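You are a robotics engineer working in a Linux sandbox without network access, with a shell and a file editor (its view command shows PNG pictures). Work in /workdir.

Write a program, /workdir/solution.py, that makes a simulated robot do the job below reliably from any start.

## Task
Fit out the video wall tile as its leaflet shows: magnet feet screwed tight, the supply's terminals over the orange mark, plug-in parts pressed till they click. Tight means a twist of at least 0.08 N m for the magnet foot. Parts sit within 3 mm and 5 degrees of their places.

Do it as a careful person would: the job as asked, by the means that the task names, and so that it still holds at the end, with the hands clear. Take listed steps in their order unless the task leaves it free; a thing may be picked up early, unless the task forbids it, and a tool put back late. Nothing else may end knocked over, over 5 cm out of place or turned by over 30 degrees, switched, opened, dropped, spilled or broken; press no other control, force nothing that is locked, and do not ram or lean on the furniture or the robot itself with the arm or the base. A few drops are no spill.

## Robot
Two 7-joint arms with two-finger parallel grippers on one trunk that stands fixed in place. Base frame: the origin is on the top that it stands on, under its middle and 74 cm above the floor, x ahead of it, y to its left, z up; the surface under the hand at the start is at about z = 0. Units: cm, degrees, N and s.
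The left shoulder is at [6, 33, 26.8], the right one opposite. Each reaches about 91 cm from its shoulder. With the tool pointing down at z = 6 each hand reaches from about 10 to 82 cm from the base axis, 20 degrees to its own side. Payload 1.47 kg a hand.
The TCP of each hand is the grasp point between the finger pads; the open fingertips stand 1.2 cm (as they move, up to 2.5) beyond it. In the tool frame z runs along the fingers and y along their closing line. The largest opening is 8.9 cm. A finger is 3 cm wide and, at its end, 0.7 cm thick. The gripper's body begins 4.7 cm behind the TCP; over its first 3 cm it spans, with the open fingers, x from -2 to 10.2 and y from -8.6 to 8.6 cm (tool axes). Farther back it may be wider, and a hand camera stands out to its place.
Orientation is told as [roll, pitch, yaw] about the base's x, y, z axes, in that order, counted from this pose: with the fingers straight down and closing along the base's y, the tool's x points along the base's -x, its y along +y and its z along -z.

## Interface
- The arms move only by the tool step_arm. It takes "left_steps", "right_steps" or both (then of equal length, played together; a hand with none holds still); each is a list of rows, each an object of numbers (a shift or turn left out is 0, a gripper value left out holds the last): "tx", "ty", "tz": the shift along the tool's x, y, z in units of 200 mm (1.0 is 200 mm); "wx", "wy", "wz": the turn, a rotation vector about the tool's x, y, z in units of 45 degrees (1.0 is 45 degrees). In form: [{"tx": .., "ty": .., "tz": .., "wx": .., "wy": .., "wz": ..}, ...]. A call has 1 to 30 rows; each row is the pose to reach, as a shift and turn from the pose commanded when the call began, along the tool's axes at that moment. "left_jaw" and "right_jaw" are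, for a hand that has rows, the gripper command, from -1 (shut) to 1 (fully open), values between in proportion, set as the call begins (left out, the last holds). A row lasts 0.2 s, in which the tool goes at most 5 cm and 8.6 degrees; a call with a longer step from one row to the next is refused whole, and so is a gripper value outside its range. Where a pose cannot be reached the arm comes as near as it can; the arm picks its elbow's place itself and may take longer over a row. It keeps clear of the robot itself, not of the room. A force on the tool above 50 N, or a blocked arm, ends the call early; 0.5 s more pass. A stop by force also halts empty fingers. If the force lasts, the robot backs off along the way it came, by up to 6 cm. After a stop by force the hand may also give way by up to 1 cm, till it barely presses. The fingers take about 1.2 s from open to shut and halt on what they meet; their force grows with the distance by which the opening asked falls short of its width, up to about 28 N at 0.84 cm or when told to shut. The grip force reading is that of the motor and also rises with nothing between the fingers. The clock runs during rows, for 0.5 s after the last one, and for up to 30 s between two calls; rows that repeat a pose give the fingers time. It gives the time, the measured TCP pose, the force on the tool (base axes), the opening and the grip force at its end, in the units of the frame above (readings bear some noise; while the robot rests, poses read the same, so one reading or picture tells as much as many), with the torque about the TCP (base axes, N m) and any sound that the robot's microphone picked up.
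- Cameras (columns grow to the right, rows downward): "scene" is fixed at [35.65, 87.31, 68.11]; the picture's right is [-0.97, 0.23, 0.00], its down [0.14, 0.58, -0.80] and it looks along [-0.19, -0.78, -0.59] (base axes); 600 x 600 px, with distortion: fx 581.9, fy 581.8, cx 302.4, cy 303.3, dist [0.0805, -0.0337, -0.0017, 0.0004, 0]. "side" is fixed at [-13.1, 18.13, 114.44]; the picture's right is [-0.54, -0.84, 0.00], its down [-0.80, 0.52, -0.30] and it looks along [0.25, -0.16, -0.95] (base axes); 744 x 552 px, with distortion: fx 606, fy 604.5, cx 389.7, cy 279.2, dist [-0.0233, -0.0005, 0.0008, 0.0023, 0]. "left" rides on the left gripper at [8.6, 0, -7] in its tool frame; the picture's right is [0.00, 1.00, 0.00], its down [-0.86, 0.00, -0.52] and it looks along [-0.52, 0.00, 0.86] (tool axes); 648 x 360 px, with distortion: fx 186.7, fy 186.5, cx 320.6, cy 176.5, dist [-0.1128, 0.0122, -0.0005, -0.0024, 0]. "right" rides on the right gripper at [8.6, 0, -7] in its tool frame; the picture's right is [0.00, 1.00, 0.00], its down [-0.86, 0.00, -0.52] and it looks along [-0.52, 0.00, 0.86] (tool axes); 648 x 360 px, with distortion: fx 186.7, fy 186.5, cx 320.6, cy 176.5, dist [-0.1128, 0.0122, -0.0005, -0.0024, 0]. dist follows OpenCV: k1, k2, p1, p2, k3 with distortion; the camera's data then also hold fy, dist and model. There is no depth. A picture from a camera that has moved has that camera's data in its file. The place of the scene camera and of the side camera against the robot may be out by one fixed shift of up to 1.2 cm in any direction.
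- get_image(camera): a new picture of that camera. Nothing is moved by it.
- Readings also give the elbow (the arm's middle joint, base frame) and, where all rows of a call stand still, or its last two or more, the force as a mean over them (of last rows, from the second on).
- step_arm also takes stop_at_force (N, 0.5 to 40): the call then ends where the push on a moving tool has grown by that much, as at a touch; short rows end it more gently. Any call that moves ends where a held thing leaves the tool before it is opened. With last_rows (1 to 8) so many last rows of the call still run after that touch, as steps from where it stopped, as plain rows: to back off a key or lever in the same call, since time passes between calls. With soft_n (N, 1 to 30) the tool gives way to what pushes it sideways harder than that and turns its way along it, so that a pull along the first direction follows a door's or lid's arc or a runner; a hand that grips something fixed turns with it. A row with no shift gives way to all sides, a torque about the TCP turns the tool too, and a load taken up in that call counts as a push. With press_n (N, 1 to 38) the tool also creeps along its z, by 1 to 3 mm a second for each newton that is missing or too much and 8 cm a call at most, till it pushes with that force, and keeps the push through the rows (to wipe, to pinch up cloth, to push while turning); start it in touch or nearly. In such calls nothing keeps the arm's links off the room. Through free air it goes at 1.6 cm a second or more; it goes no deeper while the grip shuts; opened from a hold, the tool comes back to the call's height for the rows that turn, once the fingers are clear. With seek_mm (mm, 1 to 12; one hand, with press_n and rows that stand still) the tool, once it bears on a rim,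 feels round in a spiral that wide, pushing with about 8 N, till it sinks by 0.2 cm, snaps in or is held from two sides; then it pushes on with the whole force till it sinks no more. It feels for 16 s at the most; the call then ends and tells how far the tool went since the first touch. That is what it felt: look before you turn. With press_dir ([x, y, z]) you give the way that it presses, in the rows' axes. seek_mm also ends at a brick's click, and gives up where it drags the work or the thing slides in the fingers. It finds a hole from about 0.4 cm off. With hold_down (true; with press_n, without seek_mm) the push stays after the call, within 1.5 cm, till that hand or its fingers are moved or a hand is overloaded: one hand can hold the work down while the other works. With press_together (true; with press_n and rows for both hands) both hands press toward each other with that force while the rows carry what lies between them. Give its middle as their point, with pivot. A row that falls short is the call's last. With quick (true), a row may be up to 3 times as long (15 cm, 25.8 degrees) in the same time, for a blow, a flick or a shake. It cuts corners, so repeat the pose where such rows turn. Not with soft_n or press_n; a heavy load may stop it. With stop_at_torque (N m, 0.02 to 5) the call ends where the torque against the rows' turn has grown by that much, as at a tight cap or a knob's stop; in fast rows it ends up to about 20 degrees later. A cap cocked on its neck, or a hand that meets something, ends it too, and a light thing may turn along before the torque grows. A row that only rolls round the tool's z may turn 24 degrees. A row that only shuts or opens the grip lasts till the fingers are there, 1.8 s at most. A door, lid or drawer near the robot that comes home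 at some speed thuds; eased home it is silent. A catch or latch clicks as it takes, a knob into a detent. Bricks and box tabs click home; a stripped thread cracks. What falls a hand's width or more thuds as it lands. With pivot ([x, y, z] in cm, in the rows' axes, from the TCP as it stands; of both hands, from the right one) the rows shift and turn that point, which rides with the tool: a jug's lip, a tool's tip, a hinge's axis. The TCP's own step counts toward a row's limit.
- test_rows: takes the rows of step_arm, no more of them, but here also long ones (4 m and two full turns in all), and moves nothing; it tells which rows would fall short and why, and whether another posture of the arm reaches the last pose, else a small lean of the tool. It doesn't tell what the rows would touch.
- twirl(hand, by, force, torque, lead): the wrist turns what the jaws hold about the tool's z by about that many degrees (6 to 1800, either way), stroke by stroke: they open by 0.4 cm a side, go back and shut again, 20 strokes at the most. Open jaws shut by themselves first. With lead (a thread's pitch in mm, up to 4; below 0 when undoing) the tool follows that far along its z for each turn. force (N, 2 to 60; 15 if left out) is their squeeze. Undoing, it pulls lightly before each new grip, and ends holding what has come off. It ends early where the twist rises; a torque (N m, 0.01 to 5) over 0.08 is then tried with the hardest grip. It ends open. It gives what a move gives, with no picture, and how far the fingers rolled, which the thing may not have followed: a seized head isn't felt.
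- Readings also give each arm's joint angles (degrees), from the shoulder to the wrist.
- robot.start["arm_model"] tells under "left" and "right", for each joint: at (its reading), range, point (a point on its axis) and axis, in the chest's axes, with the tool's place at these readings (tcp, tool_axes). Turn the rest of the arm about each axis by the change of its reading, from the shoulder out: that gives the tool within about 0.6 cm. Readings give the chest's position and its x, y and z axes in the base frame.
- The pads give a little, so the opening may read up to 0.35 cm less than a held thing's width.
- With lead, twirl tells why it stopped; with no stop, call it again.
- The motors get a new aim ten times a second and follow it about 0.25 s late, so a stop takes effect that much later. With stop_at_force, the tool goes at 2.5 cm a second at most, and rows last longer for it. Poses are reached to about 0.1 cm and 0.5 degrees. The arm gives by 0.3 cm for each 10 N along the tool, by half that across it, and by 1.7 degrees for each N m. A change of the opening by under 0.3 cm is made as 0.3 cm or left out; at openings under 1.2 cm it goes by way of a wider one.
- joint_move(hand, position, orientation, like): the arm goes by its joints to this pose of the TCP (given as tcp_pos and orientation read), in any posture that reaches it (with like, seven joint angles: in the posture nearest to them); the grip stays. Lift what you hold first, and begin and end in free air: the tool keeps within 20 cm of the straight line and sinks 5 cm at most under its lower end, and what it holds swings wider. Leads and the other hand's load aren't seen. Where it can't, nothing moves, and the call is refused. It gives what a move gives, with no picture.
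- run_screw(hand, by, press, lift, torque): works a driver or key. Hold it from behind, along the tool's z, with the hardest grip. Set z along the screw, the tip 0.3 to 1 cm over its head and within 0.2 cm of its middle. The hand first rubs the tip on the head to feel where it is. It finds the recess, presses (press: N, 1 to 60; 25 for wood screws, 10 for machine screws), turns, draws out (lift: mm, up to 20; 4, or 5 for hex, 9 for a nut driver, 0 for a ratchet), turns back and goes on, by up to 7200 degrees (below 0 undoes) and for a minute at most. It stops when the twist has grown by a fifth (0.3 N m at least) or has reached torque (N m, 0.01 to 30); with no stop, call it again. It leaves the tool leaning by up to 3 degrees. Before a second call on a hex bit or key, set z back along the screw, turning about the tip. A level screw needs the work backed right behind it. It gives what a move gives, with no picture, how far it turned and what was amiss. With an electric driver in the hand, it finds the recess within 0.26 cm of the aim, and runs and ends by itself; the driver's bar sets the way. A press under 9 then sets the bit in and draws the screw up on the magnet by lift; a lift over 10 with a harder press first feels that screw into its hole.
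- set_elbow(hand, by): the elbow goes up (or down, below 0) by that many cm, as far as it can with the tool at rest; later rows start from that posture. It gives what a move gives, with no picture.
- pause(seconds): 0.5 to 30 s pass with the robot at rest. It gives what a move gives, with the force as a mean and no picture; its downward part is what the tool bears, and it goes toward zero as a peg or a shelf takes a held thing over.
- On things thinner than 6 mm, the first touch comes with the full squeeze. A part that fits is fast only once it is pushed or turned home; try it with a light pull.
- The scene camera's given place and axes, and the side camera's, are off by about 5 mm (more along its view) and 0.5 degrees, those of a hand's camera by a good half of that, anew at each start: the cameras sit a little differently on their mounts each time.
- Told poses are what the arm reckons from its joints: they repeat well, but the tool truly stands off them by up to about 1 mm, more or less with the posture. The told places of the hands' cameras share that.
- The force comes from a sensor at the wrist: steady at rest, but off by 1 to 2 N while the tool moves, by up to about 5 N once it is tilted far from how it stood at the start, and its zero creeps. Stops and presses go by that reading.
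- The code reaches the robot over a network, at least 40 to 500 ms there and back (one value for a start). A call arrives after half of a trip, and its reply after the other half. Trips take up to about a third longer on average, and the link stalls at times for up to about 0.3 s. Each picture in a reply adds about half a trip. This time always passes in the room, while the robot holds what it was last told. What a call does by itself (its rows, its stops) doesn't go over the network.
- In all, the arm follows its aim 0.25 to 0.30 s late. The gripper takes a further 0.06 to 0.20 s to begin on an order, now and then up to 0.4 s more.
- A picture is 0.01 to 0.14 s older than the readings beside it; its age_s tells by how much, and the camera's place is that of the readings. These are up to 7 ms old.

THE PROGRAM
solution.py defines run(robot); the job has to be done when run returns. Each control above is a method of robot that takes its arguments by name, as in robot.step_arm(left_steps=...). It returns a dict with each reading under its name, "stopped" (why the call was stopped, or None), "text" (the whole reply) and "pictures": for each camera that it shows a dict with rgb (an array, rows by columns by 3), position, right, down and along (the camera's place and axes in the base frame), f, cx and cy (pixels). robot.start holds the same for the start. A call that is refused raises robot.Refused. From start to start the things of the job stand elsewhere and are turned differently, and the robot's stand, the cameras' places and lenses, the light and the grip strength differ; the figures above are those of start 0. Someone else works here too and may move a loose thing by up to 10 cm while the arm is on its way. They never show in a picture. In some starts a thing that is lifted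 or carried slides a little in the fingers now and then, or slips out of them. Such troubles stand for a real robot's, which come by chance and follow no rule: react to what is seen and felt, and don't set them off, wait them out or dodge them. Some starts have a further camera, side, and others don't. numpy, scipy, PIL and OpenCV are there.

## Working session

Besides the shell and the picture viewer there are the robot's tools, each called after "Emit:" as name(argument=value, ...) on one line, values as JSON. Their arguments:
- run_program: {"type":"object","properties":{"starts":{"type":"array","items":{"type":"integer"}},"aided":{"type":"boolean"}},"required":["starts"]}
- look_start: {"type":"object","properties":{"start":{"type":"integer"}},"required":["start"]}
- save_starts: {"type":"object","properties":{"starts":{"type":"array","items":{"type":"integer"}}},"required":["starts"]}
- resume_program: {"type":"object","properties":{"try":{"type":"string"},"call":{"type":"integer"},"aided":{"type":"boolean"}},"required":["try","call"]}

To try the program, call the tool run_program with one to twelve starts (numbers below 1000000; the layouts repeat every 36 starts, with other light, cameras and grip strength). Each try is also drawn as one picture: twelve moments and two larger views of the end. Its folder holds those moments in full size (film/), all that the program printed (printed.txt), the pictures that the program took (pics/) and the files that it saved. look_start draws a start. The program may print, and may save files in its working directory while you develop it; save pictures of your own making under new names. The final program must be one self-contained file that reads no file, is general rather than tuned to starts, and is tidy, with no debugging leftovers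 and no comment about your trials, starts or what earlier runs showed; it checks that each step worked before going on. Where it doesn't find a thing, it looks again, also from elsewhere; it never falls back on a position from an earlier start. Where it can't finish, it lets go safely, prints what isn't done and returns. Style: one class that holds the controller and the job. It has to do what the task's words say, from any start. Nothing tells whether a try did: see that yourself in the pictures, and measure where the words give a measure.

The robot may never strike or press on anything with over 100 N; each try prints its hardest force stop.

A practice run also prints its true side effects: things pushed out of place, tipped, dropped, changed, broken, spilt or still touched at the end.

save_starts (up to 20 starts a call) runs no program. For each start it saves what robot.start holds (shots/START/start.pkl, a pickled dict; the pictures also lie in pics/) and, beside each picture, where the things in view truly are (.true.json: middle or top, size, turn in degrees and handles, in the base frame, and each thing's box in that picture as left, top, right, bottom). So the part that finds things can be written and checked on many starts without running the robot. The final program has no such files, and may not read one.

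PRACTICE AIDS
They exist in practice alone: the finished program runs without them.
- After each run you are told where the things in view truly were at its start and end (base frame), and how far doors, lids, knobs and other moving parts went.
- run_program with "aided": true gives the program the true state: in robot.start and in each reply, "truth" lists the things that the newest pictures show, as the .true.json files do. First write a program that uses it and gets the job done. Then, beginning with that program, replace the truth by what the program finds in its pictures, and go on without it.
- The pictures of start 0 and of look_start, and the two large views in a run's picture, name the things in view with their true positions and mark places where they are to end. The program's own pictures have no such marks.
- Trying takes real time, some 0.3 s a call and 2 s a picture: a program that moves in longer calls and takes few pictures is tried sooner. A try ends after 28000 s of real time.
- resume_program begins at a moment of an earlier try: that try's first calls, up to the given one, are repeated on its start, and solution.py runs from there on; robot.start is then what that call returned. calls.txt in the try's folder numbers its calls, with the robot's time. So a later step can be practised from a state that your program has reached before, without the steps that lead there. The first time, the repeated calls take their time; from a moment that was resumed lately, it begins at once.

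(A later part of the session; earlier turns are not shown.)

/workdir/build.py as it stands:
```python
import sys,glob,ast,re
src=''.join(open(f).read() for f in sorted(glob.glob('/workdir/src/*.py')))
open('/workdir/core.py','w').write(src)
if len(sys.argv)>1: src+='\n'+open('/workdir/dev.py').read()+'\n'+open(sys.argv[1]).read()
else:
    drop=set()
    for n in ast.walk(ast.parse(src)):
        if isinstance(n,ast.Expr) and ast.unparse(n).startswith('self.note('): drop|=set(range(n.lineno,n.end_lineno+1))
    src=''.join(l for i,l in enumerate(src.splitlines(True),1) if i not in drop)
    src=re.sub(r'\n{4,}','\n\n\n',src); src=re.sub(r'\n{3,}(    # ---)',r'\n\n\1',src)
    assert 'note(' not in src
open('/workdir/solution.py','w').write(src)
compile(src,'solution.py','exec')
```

```bash
cd /workdir; python3 build.py; cmp solution.py solution_clean2.py; wc solution.py; sed -n 1,420p solution.py
```

```text
  2137  15276 127159 solution.py
"""Fits out the video wall tile in the order of its leaflet.

Units are cm, degrees and N. Poses are 4 x 4 matrices in the robot's base frame.
"""
import itertools
from types import SimpleNamespace as Record

import cv2
import numpy as np
from scipy import ndimage
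from scipy.sparse import csgraph
from scipy.spatial.transform import Rotation

HANDS = ("right", "left")
OTHER = {"left": "right", "right": "left"}
OPEN = 8.88
DOWN = np.diag([-1.0, 1.0, -1.0])
# How much wider than a part the jaws open, as far as there is room.
PLAY = (1.5, 0.9, 0.36)

# Capsules of the right arm at zero joint angles, from its shoulder: link, two ends, radius.
LINKS = (
    (0, (0, 0, -26.5), (0, 0, -12), 6.1), (0, (1.5, 0, -24), (1.5, 0, -14), 5.2),
    (1, (0, 0, -8), (0, 0, 0), 4.8), (1, (0, 3, 0), (0, 5, 0), 4.8),
    (2, (0, 9, 0), (0, 9, 9), 4.6), (2, (0, 5, 11), (0, 0, 11), 4.6), (2, (0, 0, 15), (0, 0, 19), 4.6),
    (3, (2, 0, 23), (5.2, 0, 29.3), 4.5), (4, (5.2, -5, 29.3), (5.2, -9, 29.3), 4.5),
    (4, (2.5, -9, 33), (-2.5, -8, 39), 4.2), (4, (-2.5, -3, 39), (-2.5, 0, 40), 4.2),
    (5, (-2.5, 0, 44), (-2.5, 0, 49), 4.1), (5, (-2.5, -3, 53), (-2.5, -6.5, 59), 2.8),
    (5, (-2.5, -5, 63.5), (-2.5, 1.5, 63.5), 4.0), (6, (-6, 1, 63.5), (-10.1, 0, 63), 4.0),
    (6, (-10.1, 0, 66.5), (-10.1, 0, 70.5), 4.0))
# The robot itself keeps this far from the arms' feet and shoulders.
BERTH = 1.4
# Postures for work near an arm's own foot, with the wrist flipped over. With the elbow low, it has room to twirl.
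FLIPS = [(1.1 * swivel, -20, -swivel, 158, 145, -33, 0) for swivel in (50, 70, 92)]
LOW_FLIPS = [(100.0, -58, -77, 160, 112, -66, 0)]
# Spheres of the gripper's body and camera in the tool frame.
HAND_BODY = np.array(
    [(0, y, -7.2, 2.7) for y in (-2.8, 0, 2.8)] + [(0, y, z, 3.7) for y in (-1.8, 1.8) for z in (-11, -14)]
    + [(-4, 0, -10.8, 2.5), (9.2, 0, -8.2, 2.1), (6.6, 0, -10.8, 1.2), (0, 4.6, -17, 1.6), (0, -4.6, -17, 1.6)])
# Spheres of the trunk, and of the plugs at the feet of the arms.
TRUNK = np.array([(0, 0, 2, 5.2), (0, 0, 6, 4.6), (5.2, 1.2, 9.5, 3), (5.2, -1.2, 9.5, 3), (-6, 0, 9, 4.2)]
                 + [(-0.19 * z + 2, 0, z, 2.8) for z in range(12, 92, 4)] + [(-2, y, 2, 3.6) for y in (-34, 32)])


def rot(axis, degrees):
    """Rotation matrix about 'x', 'y', 'z' or a vector."""
    vector = np.eye(3)["xyz".index(axis)] if isinstance(axis, str) else unit(axis)
    return Rotation.from_rotvec(vector * np.radians(degrees)).as_matrix()


def unit(vector):
    vector = np.asarray(vector, float)
    return vector / np.maximum(np.linalg.norm(vector, axis=-1, keepdims=True), 1e-12)


def pose(place=(0, 0, 0), turn=None):
    matrix = np.eye(4)
    matrix[:3, 3] = place
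    if turn is not None:
        matrix[:3, :3] = turn
    return matrix


def flat(x, y, z, yaw):
    return pose((x, y, z), rot("z", yaw))


def axes(x, z):
    """Rotation matrix with the given x and z axes."""
    return np.column_stack([unit(x), np.cross(unit(z), unit(x)), unit(z)])


def inv(matrix):
    return pose(-matrix[:3, 3] @ matrix[:3, :3], matrix[:3, :3].T)


def carry(matrix, points):
    return np.asarray(points, float) @ matrix[:3, :3].T + matrix[:3, 3]


def twist(step):
    """Pose from a shift and a rotation vector in radians."""
    return pose(step[:3], Rotation.from_rotvec(step[3:]).as_matrix())


def gap(first, second):
    """Distance and angle between two poses."""
    cosine = (np.trace(first[:3, :3].T @ second[:3, :3]) - 1) / 2
    return np.linalg.norm(first[:3, 3] - second[:3, 3]), np.degrees(np.arccos(np.clip(cosine, -1, 1)))


def heading(vector):
    return np.degrees(np.arctan2(vector[1], vector[0]))


def orientation(tool):
    """Roll, pitch and yaw of a tool pose as the robot counts them."""
    turn = tool[:3, :3] @ DOWN
    yaw = heading(turn[:, 0])
    rest = rot("z", -yaw) @ turn
    return [float(angle) for angle in (heading(rest[1, 1:] * (1, -1)), heading(rest[::2, 0] * (1, -1)), yaw)]


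def tip_depth(width):
    """How far the fingertips stand beyond the TCP at an opening."""
    return 2.54 - 0.0235 * (width - 1.5) ** 2


def finger_spheres(width):
    tip, inner = tip_depth(width), width / 2
    one = [(x, inner + 0.35, tip - 0.3, 0.36) for x in np.linspace(-1.2, 1.2, 6)]
    one += [(x, inner + 0.62, tip - z, 0.68) for x in (-0.95, 0, 0.95) for z in (1.35, 2.3, 3.3)]
    one += [(x, inner + 0.8, tip - 4.7, 0.95) for x in (-0.6, 0.6)]
    one += [(0, inner + 2.4, tip - 5.8, 1.2), (0, min(inner + 4.2, 7.6), tip - 7.4, 1.2)]
    return np.vstack([one, np.array(one) * (1, -1, 1, 1)])


def block(frame, low, high):
    """An obstacle: the box between two corners of a frame."""
    low, high = np.array(low, float), np.array(high, float)
    return inv(frame @ pose((low + high) / 2)), np.abs(high - low) / 2


def box_distances(points, blocks):
    """Signed distance of each point to the nearest block."""
    flat_points = points.reshape(-1, 3)
    nearest = np.full(len(flat_points), 99.0)
    for to_box, half in blocks:
        beyond = np.abs(carry(to_box, flat_points)) - half
        inside = np.minimum(np.maximum(np.maximum(beyond[:, 0], beyond[:, 1]), beyond[:, 2]), 0)
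        np.maximum(beyond, 0, out=beyond)
        np.minimum(nearest, np.sqrt(np.einsum("ij,ij->i", beyond, beyond)) + inside, out=nearest)
    return nearest.reshape(points.shape[:-1])


def shortest(length, clear, tries):
    """The shortest chain from node 0 to node 1 whose legs are all clear, or None."""
    checked = set()
    for _ in range(tries):
        cost, before = csgraph.dijkstra(length, indices=0, return_predecessors=True)
        if np.isinf(cost[1]):
            break
        chain = [1]
        while chain[-1]:
            chain.append(before[chain[-1]])
        for leg in zip(chain[1:], chain):
            if leg not in checked and not clear(*leg):
                length[leg] = length[leg[::-1]] = np.inf
                break
            checked.add(leg)
        else:
            return chain[-2::-1]
    return None


def sphere_gaps(centres, radii, others, other_radii):
    """Smallest gap between two sets of spheres, for each of n postures."""
    square = ((centres ** 2).sum(-1)[..., None] + (others ** 2).sum(-1)[..., None, :]
              - 2 * centres @ np.swapaxes(others, -1, -2))
    return (np.sqrt(np.maximum(square, 0)) - radii[:, None] - other_radii).min(axis=(-1, -2))


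# ---------------------------------------------------------------------- shapes and how they look

def tone(rgb):
    """Two hue values that shade hardly changes, and brightness."""
    red, green, blue = np.moveaxis(np.asarray(rgb, np.float32), -1, 0)
    total = red + green + blue + 30
    return np.stack([3 * (red - green) / total, 1.5 * (red + green - 2 * blue) / total, np.sqrt(total / 400)], -1)


def is_table(tones):
    return (tones[..., 0] < -0.18) & (tones[..., 0] > -0.6) & (tones[..., 1] > -0.4) & (tones[..., 1] < 0.05)


PALETTE = dict(table=(100, 150, 148), white=(190, 192, 186), silver=(152, 157, 152), grey=(105, 105, 108),
               steel=(80, 104, 104), dark=(68, 69, 69), black=(35, 36, 36), red=(186, 70, 64), orange=(210, 125, 62),
               yellow=(205, 168, 57), gold=(148, 128, 62), blue=(60, 100, 165), green=(45, 77, 56))
TONES = {name: tone(rgb) for name, rgb in PALETTE.items()}
LEVEL = 1.2


def prisms(colour, outline, low, high, taper, at):
    """Convex solids: an outline drawn up from low to high at each of some places."""
    return [(colour, np.c_[outline + place, np.full(len(outline), low)],
             np.c_[outline * taper + place, np.full(len(outline), high)]) for place in np.reshape(at, (-1, 2))]


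def slab(colour, half_x, half_y, low, high, at=(0, 0)):
    return prisms(colour, np.array([(1, 1), (-1, 1), (-1, -1), (1, -1)]) * (half_x, half_y), low, high, 1, at)


def drum(colour, radius, low, high, at=(0, 0), taper=1.0):
    angles = np.linspace(0, 2 * np.pi, 24 if radius > 0.5 else 12, endpoint=False)
    return prisms(colour, np.c_[np.cos(angles), np.sin(angles)] * radius * 1.005, low, high, taper, at)


def mirrored(x, y):
    return sorted({(x, y), (-x, y), (x, -y), (-x, -y)})


def both(x, y):
    return (x, y), (x, -y)


def shape(*groups, spacing=0.3):
    """Faces and edge samples of a thing made of convex solids. Solids without a colour only hide others."""
    solids = [solid for group in groups for solid in group]
    normals, offsets, starts, samples = [], [], [], []
    for index, (colour, lower, upper) in enumerate(solids):
        first, count = len(normals), len(lower)
        sides = unit(np.cross(np.roll(lower, -1, 0) - lower, upper - lower))
        normals += [*sides, (0, 0, -1), (0, 0, 1)]
        offsets += [*(sides * lower).sum(1), -lower[0, 2], upper[0, 2]]
        starts.append(first)
        for side in range(count if colour else 0):
            for start, end, face in ((lower[side], lower[(side + 1) % count], count),
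                                     (upper[side], upper[(side + 1) % count], count + 1),
                                     (lower[side], upper[side], (side - 1) % count)):
                pieces = int(np.ceil(np.linalg.norm(end - start) / spacing - 0.2))
                samples += [(*(start + (end - start) * (piece + 0.5) / pieces), *(end - start) / pieces,
                             index, first + side, first + face) for piece in range(pieces)]
    samples, corners = np.reshape(samples, (-1, 9)), np.vstack([np.vstack(solid[1:]) for solid in solids])
    boxes = [(lower.min(0), upper.max(0)) for _, lower, upper in solids if upper[0, 2] > lower[0, 2] + 0.05]
    low, high = max(boxes, key=lambda box: np.prod(box[1] - box[0]))
    core = low + (high - low) * np.array(list(itertools.product((0.25, 0.75), repeat=3)))
    return Record(normals=np.float32(normals), offsets=np.float32(offsets), starts=starts, corners=corners,
                  points=samples[:, :3], tangents=samples[:, 3:6], owners=samples[:, 6].astype(int),
                  faces=samples[:, 7:].astype(int), middle=(corners.min(0) + corners.max(0)) / 2,
                  radius=np.linalg.norm(np.ptp(corners, axis=0)) / 2, boxes=boxes, core=core,
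                  tones=np.array([TONES.get(solid[0], (np.nan,) * 3) for solid in solids] + [(np.nan,) * 3]))


def around(body, point, radius):
    """A body of whose outlines only those near a point count."""
    near = np.linalg.norm(body.points - point, axis=1) < radius
    return Record(**{**vars(body), **{name: getattr(body, name)[near]
                                      for name in ("points", "tangents", "owners", "faces")}})


def cast(body, eye, points):
    """The first solid on each ray from the eye through a point (or -1), and how far along it is met (point = 1)."""
    room = body.offsets - body.normals @ np.float32(eye)
    slope = np.float32(points - eye) @ body.normals.T
    slope[slope == 0] = 1e-9
    meets = room / slope
    enters = np.maximum.reduceat(np.where(slope < 0, meets, -np.inf), body.starts, axis=1)
    leaves = np.minimum.reduceat(np.where(slope > 0, meets, np.inf), body.starts, axis=1)
    enters[(enters > leaves) | (leaves < 0)] = np.inf
    depth = enters.min(axis=1)
    return np.where(np.isfinite(depth), enters.argmin(axis=1), -1), depth


def gripper_shape(width):
    """What hides things from the hand's own camera, in the tool frame."""
    tip, inner = tip_depth(width), width / 2
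    return shape(slab(None, 1.55, 0.4, tip - 4, tip - 0.05, both(0, inner + 0.38)),
                 slab(None, 1.5, 0.4, tip - 4.4, tip - 0.7, both(0, inner + 1.05)),
                 slab(None, 1.8, 3.3, -7, tip - 3.7, both(0, inner + 3.4)), slab(None, 2.7, 5.6, -14, -4.4))


def top_view(body, rest, scale, margin):
    """A body from above, in a square picture: its tones, where it lies, and where it or a margin round it lies."""
    reach = int((np.linalg.norm(carry(rest, body.corners)[:, :2], axis=1).max() + margin) * scale) + 1
    fine = (np.arange(3 * (2 * reach + 1)) - 3 * reach - 1) / (3 * scale)
    points = np.stack([*np.meshgrid(fine, fine), np.zeros((len(fine),) * 2)], -1)
    hit = np.array([cast(body, carry(inv(rest), (0, 0, 300)), carry(inv(rest), row))[0] for row in points])
    counts = (ndimage.distance_transform_edt(hit < 0) <= 3 * scale * margin) & ((hit < 0) | (body.tones[hit, 2] > 0))
    layers = np.dstack([np.nan_to_num(body.tones[hit]), body.tones[hit, 2] > 0, counts])
    return cv2.resize(np.float32(layers), (2 * reach + 1,) * 2, interpolation=cv2.INTER_AREA)


# ---------------------------------------------------------------------- pictures

def project(view, points):
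    """Pixels of base-frame points."""
    local = (points - view.camera[:3, 3]) @ view.camera[:3, :3]
    x, y = np.moveaxis(local[..., :2] / np.maximum(local[..., 2:], 0.01), -1, 0).clip(-4, 4)
    k1, k2, p1, p2, k3 = view.lens
    square = x * x + y * y
    gain = 1 + square * (k1 + square * (k2 + square * k3))
    return np.stack([x * gain + 2 * p1 * x * y + p2 * (square + 2 * x * x),
                     y * gain + p1 * (square + 2 * y * y) + 2 * p2 * x * y], -1) * view.focal + view.centre


def sample(image, pixels):
    pixels = np.float32(pixels)
    return cv2.remap(image, pixels[..., 0], pixels[..., 1], cv2.INTER_LINEAR, borderMode=cv2.BORDER_REPLICATE)


def visible(view, points):
    """Which points lie in the picture with no part of the robot or the leaflet before them."""
    pixels = project(view, points)
    shown = ((pixels > 5) & (pixels < view.size - 6)).all(-1)
    eye = view.camera[:3, 3]
    for body, place in view.screens:
        shown[shown] = cast(body, carry(inv(place), eye), carry(inv(place), points[shown]))[1] > 0.98
    sight, to_balls = np.float32(points[shown] - eye), np.float32(view.balls[:, :3] - eye)
    along = unit(sight).astype(np.float32) @ to_balls.T
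    shown[shown] = ~(((to_balls ** 2).sum(1) - along ** 2 < view.balls[:, 3] ** 2) & (along > 0)
                     & (along < np.linalg.norm(sight, axis=1)[:, None])).any(1)
    return shown


def find_edges(view, body, place, reach):
    """Looks for the body's outlines in a picture, up to reach pixels to either side of where they should be."""
    eye = carry(inv(place), view.camera[:3, 3])
    normals = body.normals[body.faces]
    facing = (normals * (body.points - eye)[:, None]).sum(-1) < 0
    kept = np.flatnonzero(facing[:, 0] != facing[:, 1])
    kept = kept[visible(view, carry(place, body.points[kept]))]
    points, tangents = body.points[kept], body.tangents[kept]
    outward = unit(np.cross(tangents, points - eye)) * np.linalg.norm(points - eye, axis=1)[:, None] / view.focal[0]
    outward *= np.sign((outward * normals[kept].sum(1)).sum(1))[:, None]
    inner, outer = cast(body, eye, points - outward)[0], cast(body, eye, points + outward)[0]
    clear = (inner == body.owners[kept]) & (body.tones[inner] != body.tones[outer]).any(1)
    clear &= (outer < 0) | np.isfinite(body.tones[outer, 0])
    if clear.sum() < 4:
        return None
    points, tangents, outward, inner, outer = (values[clear] for values in (points, tangents, outward, inner, outer))
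    pixels = project(view, carry(place, points))
    along = (project(view, carry(place, points + 0.1 * tangents)) - pixels) * 10
    across = unit(along[:, ::-1] * (1, -1))
    across *= np.sign((across * (project(view, carry(place, points + outward)) - pixels)).sum(1))[:, None]
    steps = np.arange(-reach - 1.25, reach + 1.3, 0.5)
    profile = np.mean([sample(view.tones, (pixels + shift * along)[:, None] + across[:, None] * steps[:, None])
                       for shift in (-0.33, 0, 0.33)], axis=0)
    behind = sample(view.tones, (pixels + across * (reach + 1.5))[:, None])[:, 0]
    contrast = body.tones[inner] - np.where(outer[:, None] < 0, behind, body.tones[outer])
    slope = ((profile[:, :-3] - profile[:, 3:]) * unit(contrast)[:, None]).sum(-1)
    steps = steps[:-3] + 0.75
    best = (slope * (1 - 0.3 * (steps / reach) ** 2))[:, 1:-1].argmax(1) + 1
    before, peak, after = (slope[np.arange(len(best)), best + shift] for shift in (-1, 0, 1))
    offset = steps[best] + np.clip(0.25 * (before - after) / np.minimum(before - 2 * peak + after, -1e-6), -0.5, 0.5)
    return Record(view=view, points=points, across=across, goal=(pixels * across).sum(1) + offset, offset=offset,
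                  length=np.minimum(np.linalg.norm(along, axis=1), 5), owners=inner,
                  trust=np.clip((peak - 0.02) / 0.08, 0, 1) * (np.maximum(before, after) < 1.1 * peak))


def align(body, place, views, freedom, turned=np.eye(3), reaches=(4, 3, 2, 1.5)):
    """Moves a body till its outlines lie on the pictures' edges.

    freedom says how far it may shift along and turn about the axes `turned`. Returns the pose and the
    share of the outline that was found.
    """
    frame = pose(carry(place, body.middle), turned)
    scale = np.r_[freedom[:3], np.radians(freedom[3:])]
    amount, support = np.zeros(6), 0.0

    def moved(by):
        return frame @ twist(by * scale) @ inv(frame) @ place

    def misses(by):
        now = moved(by)
        return np.concatenate([(project(edge.view, carry(now, edge.points)) * edge.across).sum(1) - edge.goal
                               for edge in edges])

    for reach in reaches:
        edges = [edge for edge in (find_edges(view, body, moved(amount), reach) for view in views) if edge]
        if not edges:
            return place, 0.0
        trust, length = (np.concatenate([getattr(edge, name) for edge in edges]) for name in ("trust", "length"))
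        miss = misses(amount)
        jacobian = np.column_stack([(misses(amount + nudge) - miss) / 0.01 for nudge in 0.01 * np.eye(6)])
        for spread in (0.6 * reach, 0.4 * reach, 0.3 * reach, 0.3 * reach):
            weighted = jacobian.T * trust * length / (1 + (miss / spread) ** 2)
            change = -np.linalg.solve(weighted @ jacobian + np.eye(6), weighted @ miss + amount)
            amount, miss = amount + change, miss + jacobian @ change
        support = float(np.average(trust * (np.abs(miss) < 1), weights=length))
    return moved(amount), support


def backdrop(eye, known, points):
    """The tones that the table and the known things would show through some points, and how high they lie."""
    tones, depth = np.tile(TONES["table"], (len(points), 1)), np.full(len(points), np.inf)
    rays = unit(points - eye)
    for thing in known:
        near = np.flatnonzero(np.linalg.norm(np.cross(rays, middle(thing) - eye), axis=1) < thing.body.radius)
        hit, met = cast(thing.body, carry(inv(thing.place), eye), carry(inv(thing.place), points[near]))
        front = (met < depth[near]) & (thing.body.tones[hit, 2] > 0)
        tones[near[front]], depth[near[front]] = thing.body.tones[hit[front]], met[front]
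    return tones, np.where(np.isfinite(depth), eye[2] + (points[:, 2] - eye[2]) * np.minimum(depth, 9), 0)


def scan(view, known, centre, size, within=None):
    """A level square of a picture: how it differs from what the table and the known things alone would show."""
    eye, corner = view.camera[:3, 3], np.array(centre[:2]) - size / 2
    steps = (np.arange(5 * size) + 0.5) / 5
    points = np.stack([*np.meshgrid(corner[0] + steps, corner[1] + steps), np.full((5 * size,) * 2, LEVEL)], -1)
    coarse = points[2::5, 2::5].reshape(-1, 3)
    distance = np.linalg.norm(coarse - eye, axis=1)
    shown = (((eye[2] - LEVEL) / distance) ** 3 > 0.25) & visible(view, coarse) & (within is None or within(coarse))
    shown = cv2.resize(np.float32(shown).reshape(size, size), (5 * size,) * 2) > 0.7
    expected, surface = backdrop(eye, known, points.reshape(-1, 3))
    expected = cv2.GaussianBlur(expected.reshape(points.shape), (0, 0), 0.8)
    return Record(view=view, corner=corner, size=size, expected=expected, surface=surface.reshape(shown.shape),
                  points=points, change=(sample(view.tones, project(view, points)) - expected) * shown[..., None])


def since(old, patch, added):
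    """A scan in which only that counts which has turned up since an older picture from the same place.

    Over things known to have been added, it stays as it is.
    """
    pixels, square = project(old, patch.points), np.ones((3, 3), np.uint8)
    now, before = sample(patch.view.tones, project(patch.view, patch.points)), sample(old.tones, pixels)
    fresh = now - np.clip(now, sample(cv2.erode(old.tones, square), pixels), sample(cv2.dilate(old.tones, square), pixels))
    strange, was_strange = (cv2.GaussianBlur(np.linalg.norm(difference * (1, 1, 0.5), axis=-1), (0, 0), 1.2)
                            for difference in (patch.change, before - patch.expected))
    covered = backdrop(patch.view.camera[:3, 3], added, patch.points.reshape(-1, 3))[1].reshape(strange.shape) > 0
    inside, outside = (ndimage.binary_erosion(area, square, 3)[..., None] for area in (covered, ~covered))
    return Record(**{**vars(patch), "expected": np.where(inside, patch.expected, before),
                     "change": patch.change * inside + fresh * outside * (strange > 0.6 * was_strange)[..., None]})


def search(patch, rest, least):
    """Places in a scan that look like a thing at rest, each with a score and with how much of the scan it explains."""
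    eye, pad = patch.view.camera[:3, 3], len(rest.picture) // 2
    change, expected = (cv2.copyMakeBorder(
        cv2.resize(layer, (patch.size * rest.scale,) * 2, interpolation=cv2.INTER_AREA), *[pad] * 4, border)
```

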